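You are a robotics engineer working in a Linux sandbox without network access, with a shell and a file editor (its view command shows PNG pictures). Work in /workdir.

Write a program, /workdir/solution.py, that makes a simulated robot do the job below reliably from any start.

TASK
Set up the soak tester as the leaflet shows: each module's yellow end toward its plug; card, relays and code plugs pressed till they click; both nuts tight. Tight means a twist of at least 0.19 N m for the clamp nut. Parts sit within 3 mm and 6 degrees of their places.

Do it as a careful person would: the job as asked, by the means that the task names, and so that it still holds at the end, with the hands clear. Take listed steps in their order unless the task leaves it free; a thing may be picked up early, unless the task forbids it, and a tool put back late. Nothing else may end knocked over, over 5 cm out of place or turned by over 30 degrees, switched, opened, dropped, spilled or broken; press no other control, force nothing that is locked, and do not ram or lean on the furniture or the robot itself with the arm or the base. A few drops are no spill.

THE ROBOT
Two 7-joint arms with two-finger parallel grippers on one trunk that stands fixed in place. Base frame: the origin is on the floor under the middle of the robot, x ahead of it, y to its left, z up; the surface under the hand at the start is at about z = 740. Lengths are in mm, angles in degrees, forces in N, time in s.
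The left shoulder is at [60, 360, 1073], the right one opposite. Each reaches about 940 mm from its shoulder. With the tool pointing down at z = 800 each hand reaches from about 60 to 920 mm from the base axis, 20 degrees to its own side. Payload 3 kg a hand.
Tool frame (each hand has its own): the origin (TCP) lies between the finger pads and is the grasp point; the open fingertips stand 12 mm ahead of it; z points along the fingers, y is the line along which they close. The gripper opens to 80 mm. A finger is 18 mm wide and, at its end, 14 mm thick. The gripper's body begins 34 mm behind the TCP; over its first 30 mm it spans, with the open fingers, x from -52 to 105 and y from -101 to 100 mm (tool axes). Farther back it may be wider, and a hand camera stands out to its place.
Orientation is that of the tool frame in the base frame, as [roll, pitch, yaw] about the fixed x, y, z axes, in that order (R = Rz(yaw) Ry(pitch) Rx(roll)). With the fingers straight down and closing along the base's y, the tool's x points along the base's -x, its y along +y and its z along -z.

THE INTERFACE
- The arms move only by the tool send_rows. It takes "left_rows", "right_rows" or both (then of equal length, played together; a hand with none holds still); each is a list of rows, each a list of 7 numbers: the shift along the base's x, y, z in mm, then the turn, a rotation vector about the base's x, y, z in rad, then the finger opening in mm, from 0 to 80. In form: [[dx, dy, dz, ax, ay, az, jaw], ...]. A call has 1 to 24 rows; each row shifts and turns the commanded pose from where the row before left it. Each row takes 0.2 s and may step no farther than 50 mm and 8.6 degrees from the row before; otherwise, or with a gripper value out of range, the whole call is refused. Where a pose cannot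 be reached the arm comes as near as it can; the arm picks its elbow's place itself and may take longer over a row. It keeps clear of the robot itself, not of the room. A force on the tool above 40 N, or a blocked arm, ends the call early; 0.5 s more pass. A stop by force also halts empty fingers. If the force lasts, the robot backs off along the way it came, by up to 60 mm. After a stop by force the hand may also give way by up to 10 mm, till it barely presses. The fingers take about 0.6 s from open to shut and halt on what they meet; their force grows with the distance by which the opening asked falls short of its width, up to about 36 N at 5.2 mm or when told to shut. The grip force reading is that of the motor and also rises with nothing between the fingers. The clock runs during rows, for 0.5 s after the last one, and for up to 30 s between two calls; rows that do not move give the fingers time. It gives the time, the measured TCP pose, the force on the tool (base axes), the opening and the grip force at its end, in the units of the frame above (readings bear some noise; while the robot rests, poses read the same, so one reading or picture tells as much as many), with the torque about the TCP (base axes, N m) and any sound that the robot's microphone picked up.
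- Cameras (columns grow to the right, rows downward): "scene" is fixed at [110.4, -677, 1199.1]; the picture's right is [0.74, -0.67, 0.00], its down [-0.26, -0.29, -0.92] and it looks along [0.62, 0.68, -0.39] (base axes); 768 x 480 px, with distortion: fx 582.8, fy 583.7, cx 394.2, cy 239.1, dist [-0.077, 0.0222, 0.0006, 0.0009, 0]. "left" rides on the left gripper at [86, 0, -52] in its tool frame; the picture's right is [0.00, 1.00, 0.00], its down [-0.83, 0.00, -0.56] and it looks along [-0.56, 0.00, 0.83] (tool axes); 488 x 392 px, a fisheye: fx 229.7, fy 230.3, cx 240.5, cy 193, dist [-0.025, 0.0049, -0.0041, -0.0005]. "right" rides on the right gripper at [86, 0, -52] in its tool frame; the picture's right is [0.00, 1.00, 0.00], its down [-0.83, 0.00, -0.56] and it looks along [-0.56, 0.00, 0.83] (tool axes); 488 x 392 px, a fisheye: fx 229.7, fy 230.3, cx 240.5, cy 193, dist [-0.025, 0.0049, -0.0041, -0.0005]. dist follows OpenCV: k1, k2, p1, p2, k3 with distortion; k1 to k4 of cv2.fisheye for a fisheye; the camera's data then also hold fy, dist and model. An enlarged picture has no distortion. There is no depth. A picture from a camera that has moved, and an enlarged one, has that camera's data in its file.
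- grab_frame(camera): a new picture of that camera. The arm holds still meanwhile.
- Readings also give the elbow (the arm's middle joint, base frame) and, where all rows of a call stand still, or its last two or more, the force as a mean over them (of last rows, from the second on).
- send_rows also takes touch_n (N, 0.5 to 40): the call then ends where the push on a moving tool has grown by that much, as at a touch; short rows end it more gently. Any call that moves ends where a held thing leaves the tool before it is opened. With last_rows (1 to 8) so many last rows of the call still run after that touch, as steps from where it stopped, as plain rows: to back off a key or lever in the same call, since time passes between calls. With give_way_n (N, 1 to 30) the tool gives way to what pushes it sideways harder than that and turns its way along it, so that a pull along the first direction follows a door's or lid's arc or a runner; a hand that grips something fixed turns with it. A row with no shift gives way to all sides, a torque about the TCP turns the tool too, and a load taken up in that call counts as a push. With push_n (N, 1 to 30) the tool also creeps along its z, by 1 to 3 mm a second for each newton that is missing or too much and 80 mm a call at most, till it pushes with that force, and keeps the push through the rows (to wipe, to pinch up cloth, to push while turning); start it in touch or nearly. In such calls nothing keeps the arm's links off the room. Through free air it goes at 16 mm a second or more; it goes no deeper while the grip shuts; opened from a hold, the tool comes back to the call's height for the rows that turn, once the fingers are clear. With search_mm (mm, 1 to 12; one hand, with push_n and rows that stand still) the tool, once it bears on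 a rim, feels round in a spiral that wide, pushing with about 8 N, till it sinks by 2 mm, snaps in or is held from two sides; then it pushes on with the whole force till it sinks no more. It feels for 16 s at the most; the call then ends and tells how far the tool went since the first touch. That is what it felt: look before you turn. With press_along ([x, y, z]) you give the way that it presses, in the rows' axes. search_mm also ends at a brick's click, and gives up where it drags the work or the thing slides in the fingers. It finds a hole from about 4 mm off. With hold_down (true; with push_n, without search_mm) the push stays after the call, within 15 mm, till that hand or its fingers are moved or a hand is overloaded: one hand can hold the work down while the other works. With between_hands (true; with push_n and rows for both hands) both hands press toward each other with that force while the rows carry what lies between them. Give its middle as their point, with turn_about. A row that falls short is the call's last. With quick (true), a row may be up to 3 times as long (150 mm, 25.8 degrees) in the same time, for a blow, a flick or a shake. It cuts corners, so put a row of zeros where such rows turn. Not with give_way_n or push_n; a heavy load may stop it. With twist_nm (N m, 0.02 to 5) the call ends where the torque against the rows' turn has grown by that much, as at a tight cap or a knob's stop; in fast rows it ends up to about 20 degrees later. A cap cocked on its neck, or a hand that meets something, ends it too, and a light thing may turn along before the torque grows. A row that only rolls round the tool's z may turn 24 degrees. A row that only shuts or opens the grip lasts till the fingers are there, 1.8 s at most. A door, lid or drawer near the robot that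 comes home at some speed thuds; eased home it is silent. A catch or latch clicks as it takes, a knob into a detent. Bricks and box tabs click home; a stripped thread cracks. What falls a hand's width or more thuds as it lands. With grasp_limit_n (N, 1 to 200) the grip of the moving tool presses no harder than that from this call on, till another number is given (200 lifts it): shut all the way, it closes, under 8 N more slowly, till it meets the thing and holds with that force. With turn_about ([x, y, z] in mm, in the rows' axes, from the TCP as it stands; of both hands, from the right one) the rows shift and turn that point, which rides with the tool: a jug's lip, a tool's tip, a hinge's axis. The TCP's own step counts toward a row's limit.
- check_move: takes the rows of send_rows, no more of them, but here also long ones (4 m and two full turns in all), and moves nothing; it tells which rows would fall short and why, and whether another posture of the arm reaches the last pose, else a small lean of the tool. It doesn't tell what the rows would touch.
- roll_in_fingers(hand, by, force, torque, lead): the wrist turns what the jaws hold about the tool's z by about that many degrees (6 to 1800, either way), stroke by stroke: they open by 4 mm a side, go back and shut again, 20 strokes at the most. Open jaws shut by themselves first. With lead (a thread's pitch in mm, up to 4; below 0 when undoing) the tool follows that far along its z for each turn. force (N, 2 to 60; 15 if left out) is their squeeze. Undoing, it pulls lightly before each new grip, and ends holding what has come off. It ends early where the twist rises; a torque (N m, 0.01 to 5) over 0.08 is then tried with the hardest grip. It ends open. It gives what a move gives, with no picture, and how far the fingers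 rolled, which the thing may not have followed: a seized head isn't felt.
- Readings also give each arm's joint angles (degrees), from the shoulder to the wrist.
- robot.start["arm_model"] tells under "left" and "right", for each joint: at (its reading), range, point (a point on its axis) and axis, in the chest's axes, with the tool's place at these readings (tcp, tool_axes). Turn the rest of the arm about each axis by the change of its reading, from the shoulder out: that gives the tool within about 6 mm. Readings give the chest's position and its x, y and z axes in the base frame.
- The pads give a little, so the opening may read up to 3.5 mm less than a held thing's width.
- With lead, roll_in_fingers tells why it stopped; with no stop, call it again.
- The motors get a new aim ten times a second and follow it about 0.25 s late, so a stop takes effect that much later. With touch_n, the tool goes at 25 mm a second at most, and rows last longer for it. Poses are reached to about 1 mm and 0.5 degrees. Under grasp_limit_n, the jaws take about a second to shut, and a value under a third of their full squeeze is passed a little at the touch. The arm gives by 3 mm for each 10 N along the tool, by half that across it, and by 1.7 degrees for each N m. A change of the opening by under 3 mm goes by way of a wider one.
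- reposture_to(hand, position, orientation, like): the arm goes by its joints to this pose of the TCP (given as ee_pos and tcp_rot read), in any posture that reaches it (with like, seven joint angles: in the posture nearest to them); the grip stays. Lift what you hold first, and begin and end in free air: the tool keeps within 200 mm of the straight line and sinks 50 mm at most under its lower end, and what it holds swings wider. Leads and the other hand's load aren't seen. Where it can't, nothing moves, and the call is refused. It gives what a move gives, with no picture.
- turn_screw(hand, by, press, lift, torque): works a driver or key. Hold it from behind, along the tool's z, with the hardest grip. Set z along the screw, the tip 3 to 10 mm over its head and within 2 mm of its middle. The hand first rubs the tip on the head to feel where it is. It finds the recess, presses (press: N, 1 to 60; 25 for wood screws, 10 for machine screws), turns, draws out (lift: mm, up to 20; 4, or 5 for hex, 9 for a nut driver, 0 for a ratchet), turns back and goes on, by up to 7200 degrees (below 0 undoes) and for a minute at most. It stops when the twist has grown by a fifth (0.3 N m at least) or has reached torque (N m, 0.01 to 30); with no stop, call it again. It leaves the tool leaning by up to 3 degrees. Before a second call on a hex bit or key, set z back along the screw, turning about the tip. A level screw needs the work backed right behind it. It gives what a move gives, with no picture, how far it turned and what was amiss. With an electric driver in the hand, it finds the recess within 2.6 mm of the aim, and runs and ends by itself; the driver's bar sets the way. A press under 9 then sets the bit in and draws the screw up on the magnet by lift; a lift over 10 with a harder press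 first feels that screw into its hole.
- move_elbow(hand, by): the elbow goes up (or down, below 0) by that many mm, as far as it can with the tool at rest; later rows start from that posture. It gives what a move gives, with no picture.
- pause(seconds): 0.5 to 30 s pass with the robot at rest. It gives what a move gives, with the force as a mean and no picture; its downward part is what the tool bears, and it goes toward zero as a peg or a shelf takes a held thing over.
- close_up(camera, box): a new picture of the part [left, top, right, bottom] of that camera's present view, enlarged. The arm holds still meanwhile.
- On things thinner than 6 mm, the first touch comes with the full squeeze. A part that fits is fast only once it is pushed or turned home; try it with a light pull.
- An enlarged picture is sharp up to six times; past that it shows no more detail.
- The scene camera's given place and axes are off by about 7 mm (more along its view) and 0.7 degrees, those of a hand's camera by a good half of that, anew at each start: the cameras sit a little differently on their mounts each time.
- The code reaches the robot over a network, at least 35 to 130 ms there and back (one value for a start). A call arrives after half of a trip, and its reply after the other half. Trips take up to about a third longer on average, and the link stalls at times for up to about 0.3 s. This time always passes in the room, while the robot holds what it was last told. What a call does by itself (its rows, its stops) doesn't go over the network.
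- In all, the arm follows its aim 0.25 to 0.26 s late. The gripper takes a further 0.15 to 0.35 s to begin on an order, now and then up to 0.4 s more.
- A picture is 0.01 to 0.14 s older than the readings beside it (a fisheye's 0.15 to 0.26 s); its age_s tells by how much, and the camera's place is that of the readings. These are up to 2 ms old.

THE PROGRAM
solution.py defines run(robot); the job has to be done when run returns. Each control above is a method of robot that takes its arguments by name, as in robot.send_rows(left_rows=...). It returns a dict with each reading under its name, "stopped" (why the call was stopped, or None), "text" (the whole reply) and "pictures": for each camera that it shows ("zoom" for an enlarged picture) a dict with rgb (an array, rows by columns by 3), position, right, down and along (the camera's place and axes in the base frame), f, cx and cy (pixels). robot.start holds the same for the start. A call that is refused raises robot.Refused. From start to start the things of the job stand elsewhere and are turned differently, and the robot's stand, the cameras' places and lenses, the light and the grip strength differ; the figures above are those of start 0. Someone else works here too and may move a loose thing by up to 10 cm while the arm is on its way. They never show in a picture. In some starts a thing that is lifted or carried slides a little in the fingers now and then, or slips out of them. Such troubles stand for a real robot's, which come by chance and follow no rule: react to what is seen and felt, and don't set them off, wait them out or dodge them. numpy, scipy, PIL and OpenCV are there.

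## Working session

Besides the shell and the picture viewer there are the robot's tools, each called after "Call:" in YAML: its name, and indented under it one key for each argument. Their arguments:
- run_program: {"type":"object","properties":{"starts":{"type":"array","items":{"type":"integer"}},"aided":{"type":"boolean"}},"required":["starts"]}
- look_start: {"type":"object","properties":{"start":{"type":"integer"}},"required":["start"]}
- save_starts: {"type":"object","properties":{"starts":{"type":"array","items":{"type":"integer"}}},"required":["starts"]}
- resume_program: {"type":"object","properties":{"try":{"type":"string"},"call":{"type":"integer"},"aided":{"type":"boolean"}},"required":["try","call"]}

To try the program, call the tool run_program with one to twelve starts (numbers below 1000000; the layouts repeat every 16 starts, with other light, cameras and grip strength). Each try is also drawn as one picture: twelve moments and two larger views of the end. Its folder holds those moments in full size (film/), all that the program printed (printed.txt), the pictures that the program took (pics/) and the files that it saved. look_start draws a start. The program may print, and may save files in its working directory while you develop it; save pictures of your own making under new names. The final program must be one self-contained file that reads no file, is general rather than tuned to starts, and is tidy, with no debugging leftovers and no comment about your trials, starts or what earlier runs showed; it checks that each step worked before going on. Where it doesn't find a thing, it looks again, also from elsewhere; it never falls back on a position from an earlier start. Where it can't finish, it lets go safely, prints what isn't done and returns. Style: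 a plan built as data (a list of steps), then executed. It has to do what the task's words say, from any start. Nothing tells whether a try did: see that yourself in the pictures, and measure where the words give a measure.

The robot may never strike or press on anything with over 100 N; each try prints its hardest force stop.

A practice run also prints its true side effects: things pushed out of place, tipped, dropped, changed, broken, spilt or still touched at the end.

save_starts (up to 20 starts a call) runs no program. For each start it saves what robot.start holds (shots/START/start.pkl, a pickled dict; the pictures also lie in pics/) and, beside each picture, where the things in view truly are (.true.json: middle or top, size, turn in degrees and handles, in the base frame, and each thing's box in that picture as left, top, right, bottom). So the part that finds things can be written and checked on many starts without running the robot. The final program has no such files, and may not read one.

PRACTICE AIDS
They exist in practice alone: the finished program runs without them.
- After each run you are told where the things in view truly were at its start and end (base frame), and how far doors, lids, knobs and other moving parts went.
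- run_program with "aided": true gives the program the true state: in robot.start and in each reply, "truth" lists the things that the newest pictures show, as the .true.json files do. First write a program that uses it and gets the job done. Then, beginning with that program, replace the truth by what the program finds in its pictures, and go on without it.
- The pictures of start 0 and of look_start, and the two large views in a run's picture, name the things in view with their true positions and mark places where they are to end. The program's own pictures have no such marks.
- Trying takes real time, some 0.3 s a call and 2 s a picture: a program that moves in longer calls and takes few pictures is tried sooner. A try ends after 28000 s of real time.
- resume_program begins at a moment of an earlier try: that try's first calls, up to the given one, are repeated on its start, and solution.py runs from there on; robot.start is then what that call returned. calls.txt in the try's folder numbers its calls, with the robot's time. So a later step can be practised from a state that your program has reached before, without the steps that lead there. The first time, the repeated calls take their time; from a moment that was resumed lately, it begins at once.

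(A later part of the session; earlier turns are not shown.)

```bash
cd /workdir && wc -l src/*.py && cat build.sh && cat ed.py && cp -r src src_021
```

```text
   460 src/a_base.py
   176 src/b_tester.py
   271 src/c_parts.py
   168 src/c_strays.py
   362 src/d_plan.py
    70 src/dev_drop.py
    33 src/dev_fault.py
    22 src/dev_reach.py
    50 src/dev_rec.py
    16 src/dev_run.py
    20 src/dev_run1.py
   662 src/e_cell.py
   187 src/e_exp.py
   387 src/old_a_base.py
   515 src/old_e_cell.py
  3399 total
#!/bin/bash
cd /workdir
if [ "$1" = final ]; then cat src/a_base.py src/b_tester.py src/c_parts.py src/c_strays.py src/d_plan.py src/e_cell.py | grep -v '#DBG' > solution.py
else cat src/a_base.py src/dev_rec.py src/b_tester.py src/c_parts.py src/c_strays.py src/d_plan.py src/e_cell.py src/${MAIN:-dev_run}.py > solution.py; fi
sed -i "s/^SKIP = 0/SKIP = ${SKIP:-0}/" solution.py
python -m pyflakes solution.py 2>/dev/null; mkdir -p /tmp/chk; cd /tmp/chk; python -c "import sys; sys.path.insert(0,'/workdir'); sys.dont_write_bytecode=True; import solution"
def sub(f,a,b,n=1):
    s=open(f'/workdir/src/{f}.py').read(); assert s.count(a)>=1,(f,a); assert n==0 or s.count(a)==n,(f,a,s.count(a)); open(f'/workdir/src/{f}.py','w').write(s.replace(a,b))
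def between(f,a,b,new):
    s=open(f'/workdir/src/{f}.py').read(); i=s.index(a); j=s.index(b,i) if b else len(s); open(f'/workdir/src/{f}.py','w').write(s[:i]+new+s[j:])
```

```bash
cd /workdir && cat src/a_base.py
```

```text
"""Sets up the soak tester: sockets, modules, card, relays, code plugs, clamp bar and nuts.

Lengths are in mm and angles in degrees; poses are 4 x 4 matrices. Once an arm has found the tester
it works in the tester's frame: on the circuit board, in the middle of the row of sockets, with x
toward the card slot and y to the left. A part's frame lies in the middle of its underside and is
parallel to the tester's when the part is seated.
"""
from collections import defaultdict
from contextlib import suppress
from dataclasses import dataclass, replace
from functools import cache
from itertools import combinations, islice, product
from math import acos, asin, atan2, cos, degrees, hypot, sin

import cv2
import numpy as np
from scipy.ndimage import gaussian_filter1d
from scipy.optimize import least_squares
from scipy.spatial import ConvexHull
from scipy.spatial.transform import Rotation


class Trouble(Exception):
    """A step went wrong in a way that another attempt may mend."""


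class OutOfReach(Trouble):
    """An arm fell short of a pose."""


# ---------------------------------------------------------------- geometry

def shift(x=0.0, y=0.0, z=0.0):
    pose = np.eye(4)
    pose[:3, 3] = x, y, z
    return pose


def turn(x=0.0, y=0.0, z=0.0):
    """The pose for a rotation vector in degrees."""
    pose = np.eye(4)
    pose[:3, :3] = cv2.Rodrigues(np.radians([x, y, z]))[0]
    return pose


def nudge(v):
    return shift(*v[:3]) @ turn(*v[3:6])


def inverse(pose):
    return np.linalg.inv(pose)


def apply(pose, points):
    return np.asarray(points, float) @ pose[:3, :3].T + pose[:3, 3]


def turn_of(pose):
    return np.degrees(Rotation.from_matrix(pose[:3, :3]).as_rotvec())


def wrap(angle, middle=0.0, period=360.0):
    return (angle - middle + period / 2) % period - period / 2 + middle


def yaw_of(pose):
    return np.degrees(np.arctan2(pose[1, 0] - pose[0, 1], pose[0, 0] + pose[1, 1]))


def tilt_of(pose):
    return np.degrees(np.arccos(np.clip(pose[2, 2], -1, 1)))


def gap(a, b):
    return np.linalg.norm(a[:3, 3] - b[:3, 3])


def angle_between(a, b):
    return np.linalg.norm(turn_of(inverse(a) @ b))


def rect(x, y, sx, sy):
    return np.array([[-1, -1], [1, -1], [1, 1], [-1, 1]]) * [sx / 2, sy / 2] + [x, y]


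def circle(x, y, diameter, n=24):
    a = np.arange(n) * 2 * np.pi / n
    return np.c_[np.cos(a), np.sin(a)] * diameter / 2 + [x, y]


def prism(outline, *heights):
    return np.vstack([np.c_[outline, np.full(len(outline), float(z))] for z in heights])


@dataclass
class Box:
    """A solid block; its upright edges may be rounded."""
    pose: np.ndarray
    half: np.ndarray
    radius: float = 0.0

    def at(self, pose):
        return Box(pose @ self.pose, self.half, self.radius)

    def corners(self):
        return apply(self.pose, np.array(list(product((-1, 1), repeat=3))) * self.half)

    def local(self, points):
        return (points - self.pose[:3, 3]) @ self.pose[:3, :3]

    def distance(self, points):
        """How far each point is outside the block; below zero within it."""
        q = np.abs(self.local(points)) - self.half + [self.radius, self.radius, 0]
        across = np.hypot(*np.maximum(q[:, :2], 0).T) + np.minimum(q[:, :2].max(1), 0) - self.radius
        return np.hypot(np.maximum(across, 0), np.maximum(q[:, 2], 0)) + np.minimum(np.maximum(across, q[:, 2]), 0)

    def entry(self, eye, points, grow):
        """Where each ray from the eye enters the block, as a share of the way to its point."""
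        start = self.local(eye)
        way = self.local(points) - start + 1e-9
        half = np.maximum(self.half + grow - np.array([0.2, 0.2, 0]) * self.radius, 0.1)
        a, b = (-half - start) / way, (half - start) / way
        near, far = np.minimum(a, b).max(1), np.maximum(a, b).min(1)
        return np.where((near < far) & (near > 0), near, np.inf)


def block(x, y, sx, sy, low, high):
    return Box(shift(x, y, (low + high) / 2), np.array([sx, sy, high - low]) / 2)


def post(x, y, diameter, low, high):
    return Box(shift(x, y, (low + high) / 2), np.array([diameter, diameter, high - low]) / 2, diameter / 2)


# ---------------------------------------------------------------- the hand

DOWN = np.diag([-1.0, 1.0, -1.0, 1.0])
MOUNT = np.array([[0, -0.82667, -0.56269, 86.3], [1, 0, 0, 0], [0, -0.56269, 0.82667, -51.5], [0, 0, 0, 1]])
TIP = 12.0
PALM = [block(0, 0, 42, 204, -120, -34), block(-41.5, 0, 23, 36, -82, -44), block(93, 0, 38, 36, -84, -46)]
WRIST = post(0, 0, 100, -210, -115)


def tool_pose(position, yaw=0.0, lean=0.0):
    """Fingers down, turned by yaw; a positive lean swings them away from the camera's side."""
    return shift(*position) @ turn(z=yaw) @ turn(y=-lean) @ DOWN


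def fingers(opening):
    """The blocks of both fingers in the tool's frame: the pad, and the shank that slants outward."""
    steps = ((18, 0, 14.5, -6, TIP), (21, 0, 20, -16, -6), (21, 4, 26.5, -34, -16))
    return [block(0, side * (opening + inner + outer) / 2, width, outer - inner, low, high)
            for side in (-1, 1) for width, inner, outer, low, high in steps]


# ---------------------------------------------------------------- pictures

class View:
    """A picture, with the poses of its camera and of the hand that carries it."""

    def __init__(self, picture, arm):
        self.data = picture
        self.gain = arm.gain  #DBG
        self.rgb = np.asarray(picture['rgb'], np.float32) * np.asarray(arm.gain, np.float32)
        u, _, vt = np.linalg.svd(np.stack([picture['right'], picture['down'], picture['along']], 1))
        given = shift(*picture['position'])
        given[:3, :3] = u @ vt
        self.given = inverse(arm.frame) @ given
        self.camera = self.given @ arm.correction
        self.tool = self.given @ inverse(MOUNT)
        self.opening = float(arm.reading('width'))
        self.size = np.array(self.rgb.shape[1::-1])
        self._tones, self._colours = {}, None

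    @property
    def eye(self):
        return self.camera[:3, 3]

    def project(self, points, camera=None):
        camera = self.camera if camera is None else camera
        p = (np.atleast_2d(points) - camera[:3, 3]) @ camera[:3, :3]
        d = self.data
        if d.get('model') == 'fisheye':
            r = np.maximum(np.hypot(p[:, 0], p[:, 1]), 1e-9)
            t = np.minimum(np.arctan2(r, p[:, 2]), 1.5)
            scale = t * np.polyval([*d['dist'][::-1], 1], t * t) / r
        else:
            scale = 1 / np.maximum(p[:, 2], 1.0)
        return p[:, :2] * scale[:, None] * [d['f'], d.get('fy', d['f'])] + [d['cx'], d['cy']]

    def on_level(self, pixels, z):
        """The points at height z that these pixels show."""
        d = self.data
        q = (np.atleast_2d(pixels) - [d['cx'], d['cy']]) / [d['f'], d.get('fy', d['f'])]
        if d.get('model') == 'fisheye':
            t = r = np.maximum(np.hypot(*q.T), 1e-9)
            for _ in range(4):
                t = r / np.polyval([*d['dist'][::-1], 1], t * t)
            q = q * (np.tan(np.minimum(t, 1.5)) / r)[:, None]
        rays = np.c_[q, np.ones(len(q))] @ self.camera[:3, :3].T
        return self.eye + rays * ((z - self.eye[2]) / np.minimum(rays[:, 2], -1e-3))[:, None]

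    def inside(self, pixels, margin=0.0):
        return np.all((pixels >= margin) & (pixels <= self.size - 1 - margin), axis=-1)

    def pixels_per_mm(self, point):
        p = (point - self.eye) @ self.camera[:3, :3]
        return self.data['f'] / max(np.linalg.norm(p) if self.data.get('model') == 'fisheye' else p[2], 1.0)

    def hand(self):
        return [box.at(self.tool) for box in fingers(self.opening) + PALM[:1]]

    def tone(self, weights):
        if weights not in self._tones:
            self._tones[weights] = self.rgb @ np.array(weights, np.float32)
        return self._tones[weights]

    def colour(self, name):
        """A mask of the pixels that have this colour; the bench is mid grey."""
        if self._colours is None:
            hue, chroma, value = cv2.split(cv2.cvtColor(cv2.GaussianBlur(self.rgb, (0, 0), 0.8), cv2.COLOR_RGB2HSV))
            hue, lit = wrap(hue, 150), value > 45
            cell = max(1.0, 4 * self.pixels_per_mm(self.on_level(self.size / 2, 0)[0]))
            coarse = cv2.resize(np.minimum(value, 255).astype(np.uint8), None, fx=1 / cell, fy=1 / cell)
            around = cv2.resize(cv2.medianBlur(coarse, 15), value.shape[::-1])
            self._colours = {
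                'red': (np.abs(hue + 2) < 11) & (chroma > 0.42) & lit,
                'orange': (np.abs(hue - 19) < 10) & (chroma > 0.42) & lit,
                'tan': (np.abs(hue - 39) < 11) & (chroma > 0.2) & (chroma < 0.6) & (value > 65),
                'yellow': (np.abs(hue - 47) < 11) & (chroma > 0.52) & lit,
                'gold': cv2.dilate(np.uint8((np.abs(hue - 42) < 15) & (chroma > 0.3) & lit), np.ones((7, 7))),
                'green': (np.abs(hue - 140) < 35) & (chroma > 0.3) & (value > 25),
                'blue': (np.abs(hue - 218) < 20) & (chroma > 0.42) & (value > 30),
                'black': (value < 58) & (chroma * value < 22),
                'dark': (value < 88) & (chroma * value < 22),
                'white': cv2.morphologyEx(np.uint8((value > 1.22 * around) & (chroma < 0.17)), cv2.MORPH_OPEN,
                                          cv2.getStructuringElement(cv2.MORPH_ELLIPSE, (int(cell) | 1,) * 2))}
        return self._colours[name].astype(np.uint8)

    def covered(self, boxes):
        """A mask of the pixels that these blocks cover."""
        mask = np.zeros(self.rgb.shape[:2], np.uint8)
        for box in boxes:
            corners = box.corners()
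            if ((corners - self.eye) @ self.camera[:3, 2]).max() > 20:
                cv2.fillConvexPoly(mask, cv2.convexHull(np.clip(self.project(corners), -9999, 9999).astype(np.int32)), 1)
        return mask

    def profiles(self, weights, pixels, normals, offsets, half_width=2.0):
        """The tone along each normal, averaged over a short stretch of the edge."""
        along = normals[:, ::-1] * [-1, 1]
        side = np.linspace(-half_width, half_width, 5)
        q = (pixels[:, None, None] + normals[:, None, None] * offsets[:, None, None]
             + along[:, None, None] * side[:, None]).astype(np.float32).reshape(len(pixels), -1, 2)
        values = cv2.remap(self.tone(weights), q[..., 0], q[..., 1], cv2.INTER_LINEAR,
                           borderMode=cv2.BORDER_REPLICATE)
        return values.reshape(len(pixels), len(offsets), -1).mean(2)

    def flat(self, plane, xs, ys):
        """The picture laid flat on a plane's x-y grid, and where on that grid it shows anything."""
        x, y = np.meshgrid(xs, ys, indexing='ij')
        q = self.project(apply(plane, np.c_[x.ravel(), y.ravel(), np.zeros(x.size)]))
        q = np.clip(q, -50, 2000).astype(np.float32).reshape(*x.shape, 2)
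        return cv2.remap(self.rgb, q[..., 0], q[..., 1], cv2.INTER_LINEAR), self.inside(q, 1)


def peaks(response, offsets):
    """For each row: the offset of the highest value, that value, and whether it is a true peak."""
    rows = np.arange(len(response))
    i = np.clip(response.argmax(1), 1, len(offsets) - 2)
    a, b, c = response[rows, i - 1], response[rows, i], response[rows, i + 1]
    true = (b >= a) & (b >= c)
    part = np.where(true, (a - c) / (2 * (a - 2 * b + c) - 1e-9), 0)
    return offsets[i] + part * (offsets[1] - offsets[0]), b, true


# ---------------------------------------------------------------- arms

SCATTER = 0.3
UPPER_ARM, FOREARM, FOREARM_DIP, WRIST_OFFSET, HAND_LENGTH = 326.6, 392.8, 0.2116, 88.0, 207.0
PARKING, POSTURE = (690, 550, 950), (-17, 28, 0, 98, 0, 54, -17)


class Arm:
    """One arm with its gripper and camera. Its poses are those that its camera's data give.

    Rows are steps from the commanded pose, which no reading tells: the aim is the estimate of it,
    and the doubt that estimate's variance. The tool comes to rest within SCATTER of it.
    """

    def __init__(self, robot, name):
        self.robot, self.name = robot, name
        self.side = 1 if name == 'left' else -1
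        self.frame, self.correction, self.gain = np.eye(4), np.eye(4), np.ones(3)
        self.shoulder = np.array([60.0, 360.0 * self.side, 1073.0])
        self.reply = robot.start
        self.jaw, self.overhang, self.heard = 80.0, 0.0, ''
        self.bias, self.bias_count, self.mishaps = np.zeros(3), 0, []
        self.first_picture = robot.start['pictures'][name]
        self.view_of(self.first_picture)
        self.aim, self.doubt = self.pose, SCATTER ** 2

    def work_in(self, frame):
        """From now on poses are taken in this frame."""
        self.frame, self.aim = self.frame @ frame, inverse(frame) @ self.aim
        self.shoulder = apply(inverse(frame), self.shoulder)

    def reading(self, what):
        return np.array(self.reply[f'{self.name}_{what}'], float)

    @property
    def pose(self):
        pose = shift(*(self.reading('ee_pos') + self.bias))
        pose[:3, :3] = Rotation.from_euler('xyz', self.reading('tcp_rot'), degrees=True).as_matrix()
        return inverse(self.frame) @ pose

    def view_of(self, picture):
        view = View(picture, self)
        self.bias_count = min(self.bias_count + 1, 12)
        self.bias = self.bias + self.frame[:3, :3] @ (view.tool - self.pose)[:3, 3] / self.bias_count
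        return view

    def picture(self):
        return self.view_of(self.robot.grab_frame(camera=self.name)['pictures'][self.name])

    def lens(self, tool):
        """A stand-in view with this camera's lens, for telling where things will show."""
        view = View(self.first_picture, self)
        view.tool, view.camera = tool, tool @ MOUNT @ self.correction
        return view

    def close_up(self, points, margin=8.0):
        """An enlarged picture of these points."""
        lens = self.lens(self.pose)
        q = np.clip(lens.project(points), 0, lens.size)
        half = int(np.clip(np.ptp(q, axis=0).max() / 2 + margin, 41, 150))
        middle = np.clip((q.min(0) + q.max(0)) // 2, half, lens.size - half)
        box = [int(v) for v in (*(middle - half), *(middle + half))]
        return self.view_of(self.robot.close_up(camera=self.name, box=box)['pictures']['zoom'])

    def joints(self, pose):
        """With the elbow up at a pose: how far the wrist is from the shoulder, and its three angles."""
        along = pose[:3, 2]
        flange = forearm = pose[:3, 3] - HAND_LENGTH * along - self.shoulder
        for _ in range(3):
            offset = forearm - forearm @ along * along
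            x, y, z = flange - WRIST_OFFSET * offset / (hypot(*offset) + 1e-9)
            length, bearing = hypot(x, y, z), atan2(y, x)
            opening = acos(min((FOREARM ** 2 + length ** 2 - UPPER_ARM ** 2) / (2 * FOREARM * length), 1))
            rise = asin(z / length) - opening - FOREARM_DIP
            forearm = np.array([cos(rise) * cos(bearing), cos(rise) * sin(bearing), sin(rise)])
        under = along @ [sin(rise) * cos(bearing), sin(rise) * sin(bearing), -cos(rise)]
        roll = atan2(along @ [-sin(bearing), cos(bearing), 0], under)
        spin = self.side * atan2(-forearm @ pose[:3, 1], -forearm @ pose[:3, 0])
        return length, degrees(roll), degrees(acos(min(forearm @ along, 1))), wrap(degrees(spin), -45)

    def effort(self, pose):
        """What speaks against a pose: a stretched arm, a wrist that is straight or near its stops, and
        that something has gone wrong there before. It is infinite out of reach."""
        length, roll, bend, spin = self.joints(pose)
        if length > 709 or abs(roll) > 125 or bend < 12 or not -185 < spin < 105:
            return np.inf
        excess = ((length - 700) / 6, (abs(roll) - 85) / 15, (30 - bend) / 5, (abs(spin + 40) - 125) / 10)
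        return (sum(max(e, 0) ** 2 for e in excess)
                + 8 * sum(gap(pose, other) < 12 and angle_between(pose, other) < 12 for other in self.mishaps))

    def reaches(self, pose):
        return self.effort(pose) < np.inf

    def twist(self):
        """How far the elbow has worked its way round."""
        return abs(self.reading('joint angles')[2])

    def stroke(self, pose):
        """The turns about the vertical, from a pose, that make up the wrist's longest clockwise stroke."""
        middle = -58 * self.side - yaw_of(pose @ DOWN)
        return middle + np.linspace(125, -125, 22)

    def heading(self, pose):
        """The tool's yaw, counted so that it runs through the wrist's range without a jump."""
        return wrap(yaw_of(pose @ DOWN), -50 * self.side)

    def between(self, a, b, fractions):
        """Poses on the way from a to b; the wrist turns the way round that its range allows."""
        yaws = [self.heading(a), self.heading(b)]
        tilts = [turn_of(p @ DOWN @ turn(z=-yaw)) for p, yaw in zip((a, b), yaws)]
        ends = np.c_[[a[:3, 3], b[:3, 3]], tilts, yaws]
        return [shift(*v[:3]) @ turn(*v[3:6]) @ turn(z=v[6]) @ DOWN
                for v in (ends[0] + (ends[1] - ends[0]) * f for f in fractions)]

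    def path(self, goals, step):
        """Poses through the goals in turn, with a soft start and stop on the longer legs."""
        poses, start = [], self.aim
        for goal in goals:
            way = self.between(start, goal, np.linspace(0, 1, 5))
            angle = sum(angle_between(p, q) for p, q in zip(way, way[1:]))
            n = int(np.ceil(max(gap(start, goal) / step, angle / 7.5, 1)))
            sizes = np.r_[0.4, np.ones(n), 0.4] if step > 10 and n > 1 else np.ones(n)
            poses += self.between(start, goal, np.cumsum(sizes) / sizes.sum())
            start = goal
        return poses

    def command(self, name, **arguments):
        try:
            self.reply = getattr(self.robot, name)(**arguments)
        except self.robot.Refused as refusal:
            raise Trouble(f'a move was refused: {refusal}') from None
        self.heard += str(self.reply.get('heard', ''))

    def restart(self):
        """After a stop the robot goes on from where the tool stands."""
        self.aim, self.doubt = self.pose, SCATTER ** 2

    def play(self, poses, **options):
        """Sends the poses as rows. Returns why they were stopped, or None."""
        axes = self.frame[:3, :3]
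        for first in range(0, len(poses), 24):
            batch = poses[first:first + 24]
            rows = [np.r_[axes @ (b - a)[:3, 3], axes @ np.radians(turn_of(b @ inverse(a))), self.jaw]
                    for a, b in zip([self.aim, *batch], batch)]
            self.command('send_rows', **{f'{self.name}_rows': (np.round(rows, 6) + 0.0).tolist()}, **options)
            self.aim = batch[-1]
            if self.reply['stopped'] or 'out of reach' in self.reply['text']:
                self.restart()
                return self.reply['stopped'] or 'out of reach'
        return None

    def move(self, *goals, step=40.0, jaw=None, **options):
        """Goes through free air and comes to rest; the readings then refine the aim."""
        self.jaw = self.jaw if jaw is None else float(np.clip(jaw, 0, 80))
        self.doubt += 0.005 + 0.3 * min(gap(self.aim, goals[-1]) / 200, 1)
        poses = self.path(goals, step)
        stopped = self.play(poses + poses[-1:] * 2, **options)
        if stopped:
            raise (OutOfReach if stopped == 'out of reach' else Trouble)(f'the {self.name} arm was stopped: {stopped}')
        if np.linalg.norm(self.reading('wrist_force')) < 4:
            share = self.doubt / (self.doubt + SCATTER ** 2) if gap(self.aim, self.pose) < 2 else 1
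            self.aim, self.doubt = self.between(self.aim, self.pose, [share])[0], share * SCATTER ** 2

    def feel(self, depth, force, step=1.0):
        """Goes straight down by depth or until the push has grown by force, and eases the push.

        Tells whether it met something.
        """
        start, doubt = self.aim, self.doubt
        n = int(np.ceil(max(depth, step) / step))
        stopped = self.play([shift(z=-depth * (k + 1) / n) @ start for k in range(n)], touch_n=force)
        if stopped and 'as much as was asked' not in stopped:
            raise Trouble(f'the {self.name} arm was stopped: {stopped}')
        here = shift(z=self.pose[2, 3] - start[2, 3]) @ start
        if stopped:
            self.aim, self.doubt = here, doubt
        elif here[2, 3] > self.aim[2, 3] + 1.2:
            self.play([here, here])
        return self.aim is here

    def set_jaw(self, opening):
        self.jaw = float(np.clip(opening, 0, 80))
        self.play([self.aim] * 5)
        return float(self.reading('width'))
```

```bash
cd /workdir && cat src/b_tester.py src/c_parts.py
```

```text
# ---------------------------------------------------------------- the tester and the cameras' mounts

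BENCH = -13.8
BENCH_Z = 740.0
CHANNELS = (72.0, 24.0, -24.0, -72.0)
OUTLINE = (47.6, 33.65)
CIRCUIT = rect(10, 0, 140, 204)
PINS = ((18, -11.5), (-18, 11.5))
PLUG_X, RELAY_X, SLOT_X, STUD_X, STUD_Y, STUD_TOP = -42.0, 40.0, 66.0, 8.0, 122.0, 42.0
LEAFLET_WIDTH = 420.0
CALIBRATION = ((30, 180, 0, 5), (130, 90, 0, 0), (30, 85, 0, 30), (-80, 90, 0, 15), (-30, 85, 45, 25), (10, 85, 90, 8),
               (80, 85, 45, -5), (120, 90, 0, 25), (30, 85, -30, 14), (50, 85, -60, 0))
PLATE = block(10, 0, 148, 280, BENCH, 0)
TESTER = ([PLATE, block(SLOT_X, 0, 10.7, 74, 0, 10)]
          + [post(STUD_X, y, 8, 0, STUD_TOP) for y in (STUD_Y, -STUD_Y)]
          + [block(PLUG_X, y, 6, 8, 0, 6.7) for y in CHANNELS]
          + [block(RELAY_X, y, 6, 14, 0, 6.7) for y in CHANNELS]
          + [post(x, y + dy, 4, 0, 7.2) for y in CHANNELS for x, dy in PINS])
BARE_METAL = [block(10, y, 148, 38, BENCH, 0) for y in (121, -121)] + [block(-62, 0, 4, 280, BENCH, 0), *TESTER[2:4]]


def outline_samples():
    """Points on the four white outlines that are printed on the board, with the lines' directions."""
    points, tangents = [], []
    for y in CHANNELS:
        for t in np.linspace(-0.42, 0.42, 10):
            for s in (-0.5, 0.5):
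                points += [[t * OUTLINE[0], y + s * OUTLINE[1], 0], [s * OUTLINE[0], y + t * OUTLINE[1], 0]]
                tangents += [[1, 0, 0], [0, 1, 0]]
    return np.array(points), np.array(tangents, float)


def bench_gain(view):
    """The gains of red, green and blue that make the bench mid grey."""
    rgb, seen = view.flat(shift(z=BENCH_Z), np.arange(570, 900, 5.0), np.arange(-450, 400, 5.0))
    return 110 / np.median(rgb[seen], axis=0)


def find_tester(view):
    """The tester's rough pose in the base frame from its green board, or None."""
    xs, ys = np.arange(450, 1050, 2.0), np.arange(-500, 500, 2.0)
    rgb, _ = view.flat(shift(z=BENCH_Z - BENCH), xs, ys)
    green = (rgb[..., 1] > 1.25 * rgb[..., 0]) & (rgb[..., 1] > 1.1 * rgb[..., 2])
    green = cv2.morphologyEx(green.astype(np.uint8), cv2.MORPH_CLOSE, np.ones((5, 5), np.uint8))
    for contour in cv2.findContours(green, cv2.RETR_EXTERNAL, cv2.CHAIN_APPROX_SIMPLE)[0]:
        (col, row), (long, short), angle = cv2.minAreaRect(contour)
        if long < short:
            long, short, angle = short, long, angle + 90
        if abs(2 * long - 204) < 20 and abs(2 * short - 140) < 20:
            middle = shift(xs[0] + 2 * row, ys[0] + 2 * col, BENCH_Z - BENCH)
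            return middle @ turn(z=wrap(-angle, 0, 180)) @ shift(-CIRCUIT[:, 0].mean())
    return None


def match_outlines(view):
    """The shift of the tester in its plane by which the outlines cover the lines in the view."""
    xs, ys = np.arange(-42, 42, 0.5), np.arange(-107, 107, 0.5)
    rgb, seen = view.flat(np.eye(4), xs, ys)
    lines = cv2.morphologyEx(rgb[..., 0], cv2.MORPH_TOPHAT, np.ones((5, 5), np.uint8))
    lines = cv2.GaussianBlur(np.minimum(lines, 40) * seen, (0, 0), 1.5)
    pattern = np.zeros(lines.shape, np.float32)
    for y in CHANNELS:
        corners = (rect(0, y, *OUTLINE) - [xs[0], ys[0]])[:, ::-1] * 2
        cv2.polylines(pattern, [np.round(corners).astype(np.int32)], True, 1.0)
    match = cv2.matchTemplate(lines, pattern[30:-30, 30:-30], cv2.TM_CCOEFF)
    row, col = np.unravel_index(match.argmax(), match.shape)
    return shift((row - 30) / 2, (col - 30) / 2)


def measure_outlines(view):
    """Points of the outlines, the pixels at which the view shows them, and the lines' normals there."""
    points, tangents = outline_samples()
    tester = match_outlines(view)
    scale = view.pixels_per_mm(tester[:3, 3])
    for reach in (2.5, 1.2, 0.7):
        pixels = view.project(apply(tester, points))
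        normals = (view.project(apply(tester, points + tangents)) - pixels)[:, ::-1] * [-1, 1]
        normals /= np.linalg.norm(normals, axis=1)[:, None]
        offsets = np.arange(-reach * scale - 5, reach * scale + 5, 0.25)
        red = view.profiles((1, 0, 0), pixels, normals, offsets, 1.5 * scale)
        ridge = gaussian_filter1d(red, 4, axis=1) - gaussian_filter1d(red, 10, axis=1)
        offset, height, good = peaks(ridge[:, 16:-16], offsets[16:-16])
        good &= (height > 2.5) & view.inside(pixels, 8)
        found = pixels + normals * offset[:, None]

        def misses(v, at=tester):
            return ((view.project(apply(at @ nudge(v), points)) - found) * normals).sum(1)

        v = least_squares(lambda v: np.r_[misses(v)[good], 0.1 * v], np.zeros(6), loss='soft_l1', f_scale=0.4).x
        tester = tester @ nudge(v)
    good &= np.abs(misses(v)) < 0.7
    return points[good], found[good], normals[good]


def solve_mount(sightings):
    """The camera's offset on its mount and the tester's pose that explain all the sightings.

    Each picture's given place is allowed a small error of its own. Also tells how large those are.
    """
    def misses(v):
        correction, tester = nudge(v[:6]), nudge(v[6:12])
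        rows = [((view.project(apply(tester, points), shift(*error) @ view.given @ correction) - pixels) * normals)
                .sum(1) / view.pixels_per_mm(tester[:3, 3])
                for (view, (points, pixels, normals)), error in zip(sightings, v[12:].reshape(-1, 3))]
        return np.concatenate(rows + [0.02 * v[:3], 0.2 * v[3:6], 0.5 * v[9:11], v[12:]])

    v = least_squares(misses, np.zeros(12 + 3 * len(sightings)), loss='soft_l1', f_scale=0.3).x
    return nudge(v[:6]), nudge(v[6:12]), np.linalg.norm(v[12:].reshape(-1, 3), axis=1)


def calibrate(arm):
    """Looks at the outlines from several places and angles, to learn the camera's true place."""
    sightings = []
    for aside, distance, yaw, lean in CALIBRATION:
        for back in range(0, 150, 5):
            pose = tool_pose([-back, arm.side * (aside + back / 4), 0], -arm.side * yaw, lean) @ shift(z=-distance)
            if arm.joints(pose)[0] < 705:
                break
        arm.move(pose, step=30, jaw=80)
        view = arm.close_up(prism(rect(0, arm.side * np.clip(aside, -24, 24), 48, 130), 0))
        found = measure_outlines(view)
        if len(found[0]) >= 40:
            sightings.append((view, found))
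    while len(sightings) >= 7:
        correction, tester, errors = solve_mount(sightings)
        if errors.max() < 1.2:
            break
        del sightings[errors.argmax()]
    else:
        raise Trouble('the outlines on the board are not clear to see')
    arm.correction = correction
    arm.work_in(tester)
    log(arm.name, arm.frame[:3, 3], turn_of(arm.frame), arm.correction[:3, 3], turn_of(arm.correction), errors.round(1), len(sightings))  #DBG


def gauge_fingers(arm):
    """Touches a bare spot of the board, to learn how far the fingertips reach past where they seem."""
    spot = tool_pose([PLUG_X, 48 * arm.side, TIP + 4])
    arm.move(shift(z=55) @ spot, jaw=0)
    arm.move(spot, step=15)
    if not arm.feel(9, 2.5, step=0.4):
        raise Trouble('the board is not where it was seen')
    arm.overhang = arm.pose[2, 3] - TIP
    arm.move(shift(z=60) @ spot, step=20)
    log('overhang', round(arm.overhang, 2))  #DBG


def find_leaflet(views):
    """A leaning wall on the line along which the leaflet stands on the bench, or None."""
    xs, ys = np.arange(110, 330, 2.0), np.arange(-450, 550, 4.0)
    points = []
    for view in views:
        bench, seen = view.flat(shift(z=BENCH), xs - 200, ys)
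        grey = np.median(bench[seen])
        rgb, seen = view.flat(shift(z=BENCH), xs, ys)
        white = ((rgb.min(2) > 1.25 * grey) & seen).astype(np.uint8)
        white = cv2.morphologyEx(white, cv2.MORPH_OPEN, np.ones((4, 3), np.uint8))
        points += [(xs[column.argmax()], y) for y, column in zip(ys, white.T) if column.any()]
    if len(points) < 25:
        return None
    points, best = np.array(points), (0, None, None)
    for yaw in np.arange(-25, 25.1, 0.5):
        local = apply(turn(z=-yaw), prism(points, 0))
        near = np.abs(local[:, :1] - np.arange(110, 330, 2.0)) < 3.5
        on_line = local[near[:, near.sum(0).argmax()]]
        best = max(best, (len(on_line), yaw, on_line), key=lambda b: b[0])
    count, yaw, on_line = best
    if count < 25:
        return None
    along = np.unique(on_line[:, 1].round())
    covered = np.abs(along[:, None] - along) < LEAFLET_WIDTH / 2
    along = along[covered[covered.sum(1).argmax()]]
    foot = turn(z=yaw) @ shift(np.median(on_line[:, 0]), (along[0] + along[-1]) / 2, BENCH) @ turn(y=15)
    return block(20, 0, 40, LEAFLET_WIDTH + 70, 0, 230).at(foot)


# ---------------------------------------------------------------- the parts and how they look

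WARM, COOL, ROSY, GREEN = (1, 0, -1), (-1, 0, 1), (1, -1, 0), (-1, 1.5, -0.5)
LIGHT, DARK = (0.4, 0.2, 0.4), (-0.34, -0.33, -0.33)
UP, UNDER = (0, 0, 1), (0, 0, -1)


@dataclass
class Shape:
    """A convex piece that is stronger in a tone than its surroundings; a flat one faces one way.

    One that stands out only because it is lit from above is of no use aslant or in the hand's shadow.
    """
    corners: np.ndarray
    tone: tuple
    colour: str = None
    facing: tuple = None
    lit: bool = False


@dataclass(eq=False)
class Kind:
    """A kind of part. It is first noticed as a patch of its colour, which its first shapes make up."""
    name: str
    size: tuple
    shapes: list
    solids: list = None
    turns: tuple = (0, 180)
    patch_shapes: int = 1

    def __post_init__(self):
        self.patch = np.vstack([shape.corners for shape in self.shapes[:self.patch_shapes]])
        self.colour = next(shape.colour for shape in self.shapes if shape.colour)
        self.box = block(0, 0, *self.size[:2], 0, self.size[2])
        self.solids = self.solids or [self.box]

    def middle(self, pose):
        return apply(pose, self.box.pose[:3, 3])

    def corners(self, pose):
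        return apply(pose, self.box.corners())


def chip(side, y):
    return Shape(np.c_[np.full(4, 1.8 * side), rect(y, 22, 16.1, 14.5)], DARK, 'black', (side, 0, 0))


def hollow(outline, z=0.0):
    return Shape(prism(outline, z), DARK, facing=UP if z else UNDER)


def plug(colour, tone):
    top = [Shape(prism(rect(0, 0, 11.4, 14.6), 16.8), LIGHT, facing=UP, lit=True)] if tone == LIGHT else []
    body = [Shape(prism(rect(0, 0, 11.1, 14.5), 0.1, 16.95), tone, colour),
            Shape(prism(rect(0, 0, 11.8, 15.2), 10.8, 15.6), tone), hollow(rect(0, 0, 6.6, 8.6))]
    return Kind(f'{colour} plug', (12, 15, 17), top + body)


SOCKET = Kind('socket', (46, 32, 11),
              [Shape(prism(rect(0, 0, 45.85, 31.85), 0.1, 10.9), WARM, 'tan')]
              + [hollow(circle(x, y, 4.8, 12), 10.9) for x, y in PINS])
MODULE = Kind('module', (25, 15, 7),
              [Shape(prism(rect(0, 0, 25.2, 14.65), 0.1, 6.5), DARK, 'black'),
               Shape(prism(rect(-9.1, 0, 4, 10), 7.1), WARM, 'yellow', UP),
               Shape(prism(rect(6.4, 0, 8.8, 10.75), 8.6), LIGHT, 'white', UP)],
              [block(0, 0, 25, 15, 0, 7), block(6.5, 0, 9, 11.5, 6, 9)], turns=(0,))
CARD = Kind('card', (7, 60, 46),
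            [Shape(prism(rect(0, 0, 1.6, 60.2), 7, 35), None, 'green'),
             Shape(prism(rect(0, 0, 1.0, 60.1), 0, 34.6), GREEN),
             Shape(prism(rect(0, 0, 1.7, 55), 1, 7), None, 'gold'),
             Shape(prism(rect(0, 0, 6.65, 59.1), 45.6), LIGHT, facing=UP, lit=True),
             Shape(prism(rect(0, 0, 6.7, 59.25), 34.25, 45.7), LIGHT, 'white')]
            + [chip(side, y) for side in (-1, 1) for y in (14, -14)],
            [block(0, 0, 7, 60, 34, 46), block(0, 0, 4, 59.4, 0, 34)])
RELAY = Kind('relay', (14, 22, 20),
             [Shape(prism(rect(0, 0, 13.75, 21.75), 0.1, 19.7), WARM, 'orange'),
              Shape(prism(rect(0, 0, 7.1, 14.1), 20), COOL, 'white', UP), hollow(rect(0, 0, 6.6, 14.6))])
PLUGS = [plug('yellow', WARM), plug('red', ROSY), plug('white', LIGHT), plug('blue', COOL)]
BAR = Kind('clamp bar', (18, 268, 34),
           [Shape(prism(circle(0, y, 24), 0, 24), DARK, 'black') for y in (STUD_Y, -STUD_Y)]
           + [Shape(prism(rect(0, 0, 18, 268), 24, 34), DARK, 'dark')]
           + [hollow(circle(0, y, 9.9, 16), 34) for y in (STUD_Y, -STUD_Y)],
           [block(0, 0, 18, 268, 24, 34)] + [post(0, y, 9, 17, 24) for y in CHANNELS]
           + [post(0, y, 24, 0, 24) for y in (STUD_Y, -STUD_Y)], patch_shapes=3)
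NUT = Kind('nut', (26, 26, 15),
           [Shape(prism(circle(0, 0, 26.2), 4.7, 14.8), COOL, 'blue'), Shape(prism(circle(0, 0, 16), 0, 5), COOL, 'blue'),
            hollow(circle(0, 0, 8.7, 12), 15), hollow(circle(0, 0, 8.7, 12))],
           [post(0, 0, 26.4, 4.7, 15), post(0, 0, 16, 0, 5)], turns=tuple(range(0, 360, 15)))
KINDS = [BAR, SOCKET, MODULE, CARD, RELAY, NUT, *PLUGS]
HOLDER = block(0, 0, 36, 84, -6, 8)


# ---------------------------------------------------------------- finding and measuring parts

ON_BENCH = (6, 6, 0.3, 0.05, 0.05, 15)


def within(pixels, corners):
    """Which pixels lie inside the convex hull of the corners."""
    ring = cv2.convexHull(corners.astype(np.float32))[:, 0]
    normals = (np.roll(ring, -1, axis=0) - ring)[:, ::-1] * [1, -1]
    return np.all(pixels @ normals.T < (ring * normals).sum(1), axis=1)


def outline_of(view, kind, shape, pose, solids):
    """Points along the visible outline of a shape, in the part's frame, and its normals in the picture."""
    corners = apply(pose, shape.corners)
    sight = view.eye - corners.mean(0)
    averted = not shape.tone or shape.facing and pose[:3, :3] @ shape.facing @ sight < 0.2 * np.linalg.norm(sight)
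    if averted or shape.lit and (tilt_of(pose) > 30 or gap(view.tool, pose) < kind.size[2] + 45):
        return np.zeros((0, 3)), np.zeros((0, 2))
    pixels = view.project(corners)
    ring = cv2.convexHull(pixels.astype(np.float32), returnPoints=False).ravel()
    spacing = max(2.5, 0.9 * view.pixels_per_mm(corners.mean(0)), np.ptp(pixels, axis=0).max() / 60)
    points, tangents = [], []
    for i, j in zip(ring, np.roll(ring, -1)):
        n = int(np.ceil(np.linalg.norm(pixels[j] - pixels[i]) / spacing + 1e-6))
        edge = shape.corners[j] - shape.corners[i]
        points.append(shape.corners[i] + np.outer((np.arange(n) + 1) / (n + 1), edge))
        tangents.append(np.tile(edge / (np.linalg.norm(edge) + 1e-9), (n, 1)))
    points, tangents = np.vstack(points), np.vstack(tangents)
    placed = apply(pose, points)
    seen = view.project(placed)
    normals = (view.project(apply(pose, points + 0.2 * tangents)) - seen)[:, ::-1] * [1, -1]
    normals /= np.linalg.norm(normals, axis=1)[:, None] + 1e-12
    clear = view.inside(seen, 6)
    if shape.tone == DARK:
        clear &= placed[:, 2] > BENCH + 2.5
    behind = np.inf if shape.tone == DARK and not shape.facing else 0.99
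    for box in view.hand():
        clear &= box.entry(view.eye, placed, 0.6) >= behind
    for box in [*solids, *(own.at(pose) for own in kind.solids)]:
        clear &= box.entry(view.eye, placed, -0.5) >= 0.995
    for other in kind.shapes:
        if other is not shape and other.tone == shape.tone and not (other.facing or shape.facing):
            clear &= ~within(seen, view.project(apply(pose, other.corners)))
    return points[clear], normals[clear]


def edges_near(view, kind, pose, solids, reach):
    """The part's outline points, their normals, the nearest edges in the picture and which are clear."""
    scale = view.pixels_per_mm(pose[:3, 3])
    span = max(reach * scale, 2.0)
    offsets = np.arange(-span - 4, span + 4.1, 0.5)
    found = []
    for shape in kind.shapes:
        points, normals = outline_of(view, kind, shape, pose, solids)
        if len(points):
            pixels = view.project(apply(pose, points))
            fall = -2 * gaussian_filter1d(view.profiles(shape.tone, pixels, normals, offsets), 2.4, axis=1, order=1)
            fall = np.sqrt(np.maximum(fall, 0)) * np.exp(-0.25 * (offsets / span) ** 2)
            offset, height, true = peaks(fall[:, 7:-7], offsets[7:-7])
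            found.append((points, normals, pixels + normals * offset[:, None], true & (height > 1.3)))
    return [np.concatenate(column) for column in zip(*found)]


@dataclass
class Fit:
    """A measured pose, with the number of outline points that lie on edges there, and their share
    in all the views and in the last one."""
    pose: np.ndarray
    count: int = 0
    share: float = 0.0
    last_share: float = 0.0


def fit(views, kind, pose, spread=ON_BENCH, reaches=(4, 2, 1, 0.6), solids=(), axes=None):
    """Moves a part from the given pose until its outlines lie on the edges in the views.

    The spread tells how far the part may have shifted along and turned about the axes, which are
    level ones through its middle unless given.
    """
    axes = shift(*kind.middle(pose)) if axes is None else axes
    spread, v = np.array(spread, float), np.zeros(6)
    solids = [box for box in solids if box.distance(axes[None, :3, 3])[0] < max(kind.size) / 2 + 60]

    def moved(change):
        return axes @ nudge(change) @ inverse(axes) @ pose

    def misses(change):
        at = moved(change)
        return np.concatenate([((view.project(apply(at, points)) - pixels) * normals).sum(1)
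                               for view, points, normals, pixels, _ in found]) / scales

    for reach in reaches:
        found = [(view, edges_near(view, kind, moved(v), solids, reach)) for view in views]
        found = [(view, *edges) for view, edges in found if edges and len(edges[0]) >= 8]
        if not found:
            return Fit(pose)
        scales = np.concatenate([np.full(len(f[1]), f[0].pixels_per_mm(axes[:3, 3])) for f in found])
        clear, noise = np.concatenate([f[4] for f in found]), np.hypot(0.08, 0.3 / scales)
        miss, step = misses(v), np.zeros(6)
        slope = np.stack([(misses(v + 0.01 * e) - miss) / 0.01 for e in np.eye(6)], 1)
        for tolerance in np.array([1.0, 0.6, 0.4, 0.25, 0.25]) * reach:
            weight = clear / (1 + ((miss + slope @ step) / np.maximum(tolerance, noise)) ** 2) ** 2
            weight *= 16 * len(found) / len(miss) / noise ** 2
            step = -np.linalg.solve(slope.T * weight @ slope + np.diag(spread ** -2),
                                    slope.T @ (weight * miss) + v / spread ** 2)
        v = v + step
    on_edge = clear & (np.abs(miss + slope @ step) < 0.3 + 0.6 / scales)
    return Fit(moved(v), int(on_edge.sum()), float(on_edge.mean()), float(on_edge[-len(found[-1][1]):].mean()))


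def coloured(view, kind, pose):
    """The share of the part's patch that has the part's colour in the view."""
    hull = cv2.convexHull(np.clip(view.project(apply(pose, kind.patch)), -999, 999).astype(np.int32))
    mask = cv2.fillConvexPoly(np.zeros(view.rgb.shape[:2], np.uint8), hull, 1)
    return float((view.colour(kind.colour) & mask).sum() / max(mask.sum(), 1))


def hull_of(points):
    """The convex hull of points in a plane, and its centre."""
    hull = cv2.convexHull(np.asarray(points[:, :2], np.float32))
    m = cv2.moments(hull)
    return hull, (np.array([m['m10'], m['m01']]) / m['m00'] if m['m00'] else hull.mean((0, 1)))


def on_bench(point):
    return -245 < point[0] < 210 and abs(point[1]) < 580


def guesses(view, kind, level):
    """Rough poses of parts of a kind that stand at this level, from the patches of its colour."""
    height = level + kind.patch[:, 2].mean()
    mask = view.colour(kind.colour) & ~view.covered(view.hand()[:-1])
    mask = cv2.morphologyEx(mask, cv2.MORPH_CLOSE, np.ones((3, 3), np.uint8))
    for contour in cv2.findContours(mask, cv2.RETR_EXTERNAL, cv2.CHAIN_APPROX_NONE)[0]:
        patch, middle = hull_of(view.on_level(contour[:, 0], height))
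        _, sides, angle = cv2.minAreaRect(patch)
        if not (0.6 * max(kind.size[:2]) < max(sides) < np.linalg.norm(kind.size) + 35 and on_bench(middle)):
            continue
        best, most = None, 0.45
        for yaw in range(0, 180, 15):
            pose = shift(*middle, level) @ turn(z=angle + yaw)
            hull, centre = hull_of(view.on_level(view.project(apply(pose, kind.patch)), height))
            common = cv2.intersectConvexConvex(patch, (hull + middle - centre).astype(np.float32))[0]
            cover = common / (cv2.contourArea(patch) + cv2.contourArea(hull) - common + 1e-6)
            if cover > most:
                best, most = shift(*(middle - centre)) @ pose, cover
        if best is not None:
            yield best


def distinct(fits, kind):
    """The fits that are of different parts, the clearest first."""
    best = []
    for f in sorted(fits, key=lambda f: -f.share ** 3 * f.count):
        if all(gap(f.pose, other.pose) > 0.8 * max(kind.size[:2]) for other in best):
            best.append(f)
    return best


def recognise(views, kind, level, solids=(), last_seen=()):
    """The parts of a kind that the views show standing at this level, the clearest first."""
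    found = []
    spread = (6, 6, 0.5, 3, 3, 15) if kind is CARD else ON_BENCH
    for view in views:
        for guess in [*guesses(view, kind, level), *last_seen]:
            whole = kind is BAR or view.inside(view.project(kind.corners(guess)), 3).all()
            if not whole or any(f.share > 0.8 and gap(guess, f.pose) < 8 for f in found):
                continue
            flips = (0,) if len(kind.turns) > 1 else (0, 180)
            rough = [fit([view], kind, guess @ turn(z=flip), spread, (5, 3, 1.5), solids) for flip in flips]
            fine = fit(views, kind, max(rough, key=lambda f: f.count).pose, spread, (3, 1.5, 1), solids)
            middle = kind.middle(fine.pose)[None]
            if (fine.share > 0.62 and coloured(view, kind, fine.pose) > (0.1 if kind is BAR else 0.25)
                    and all(box.distance(middle)[0] > 1 for box in solids)):
                found.append(fine)
    return distinct(found, kind)
```

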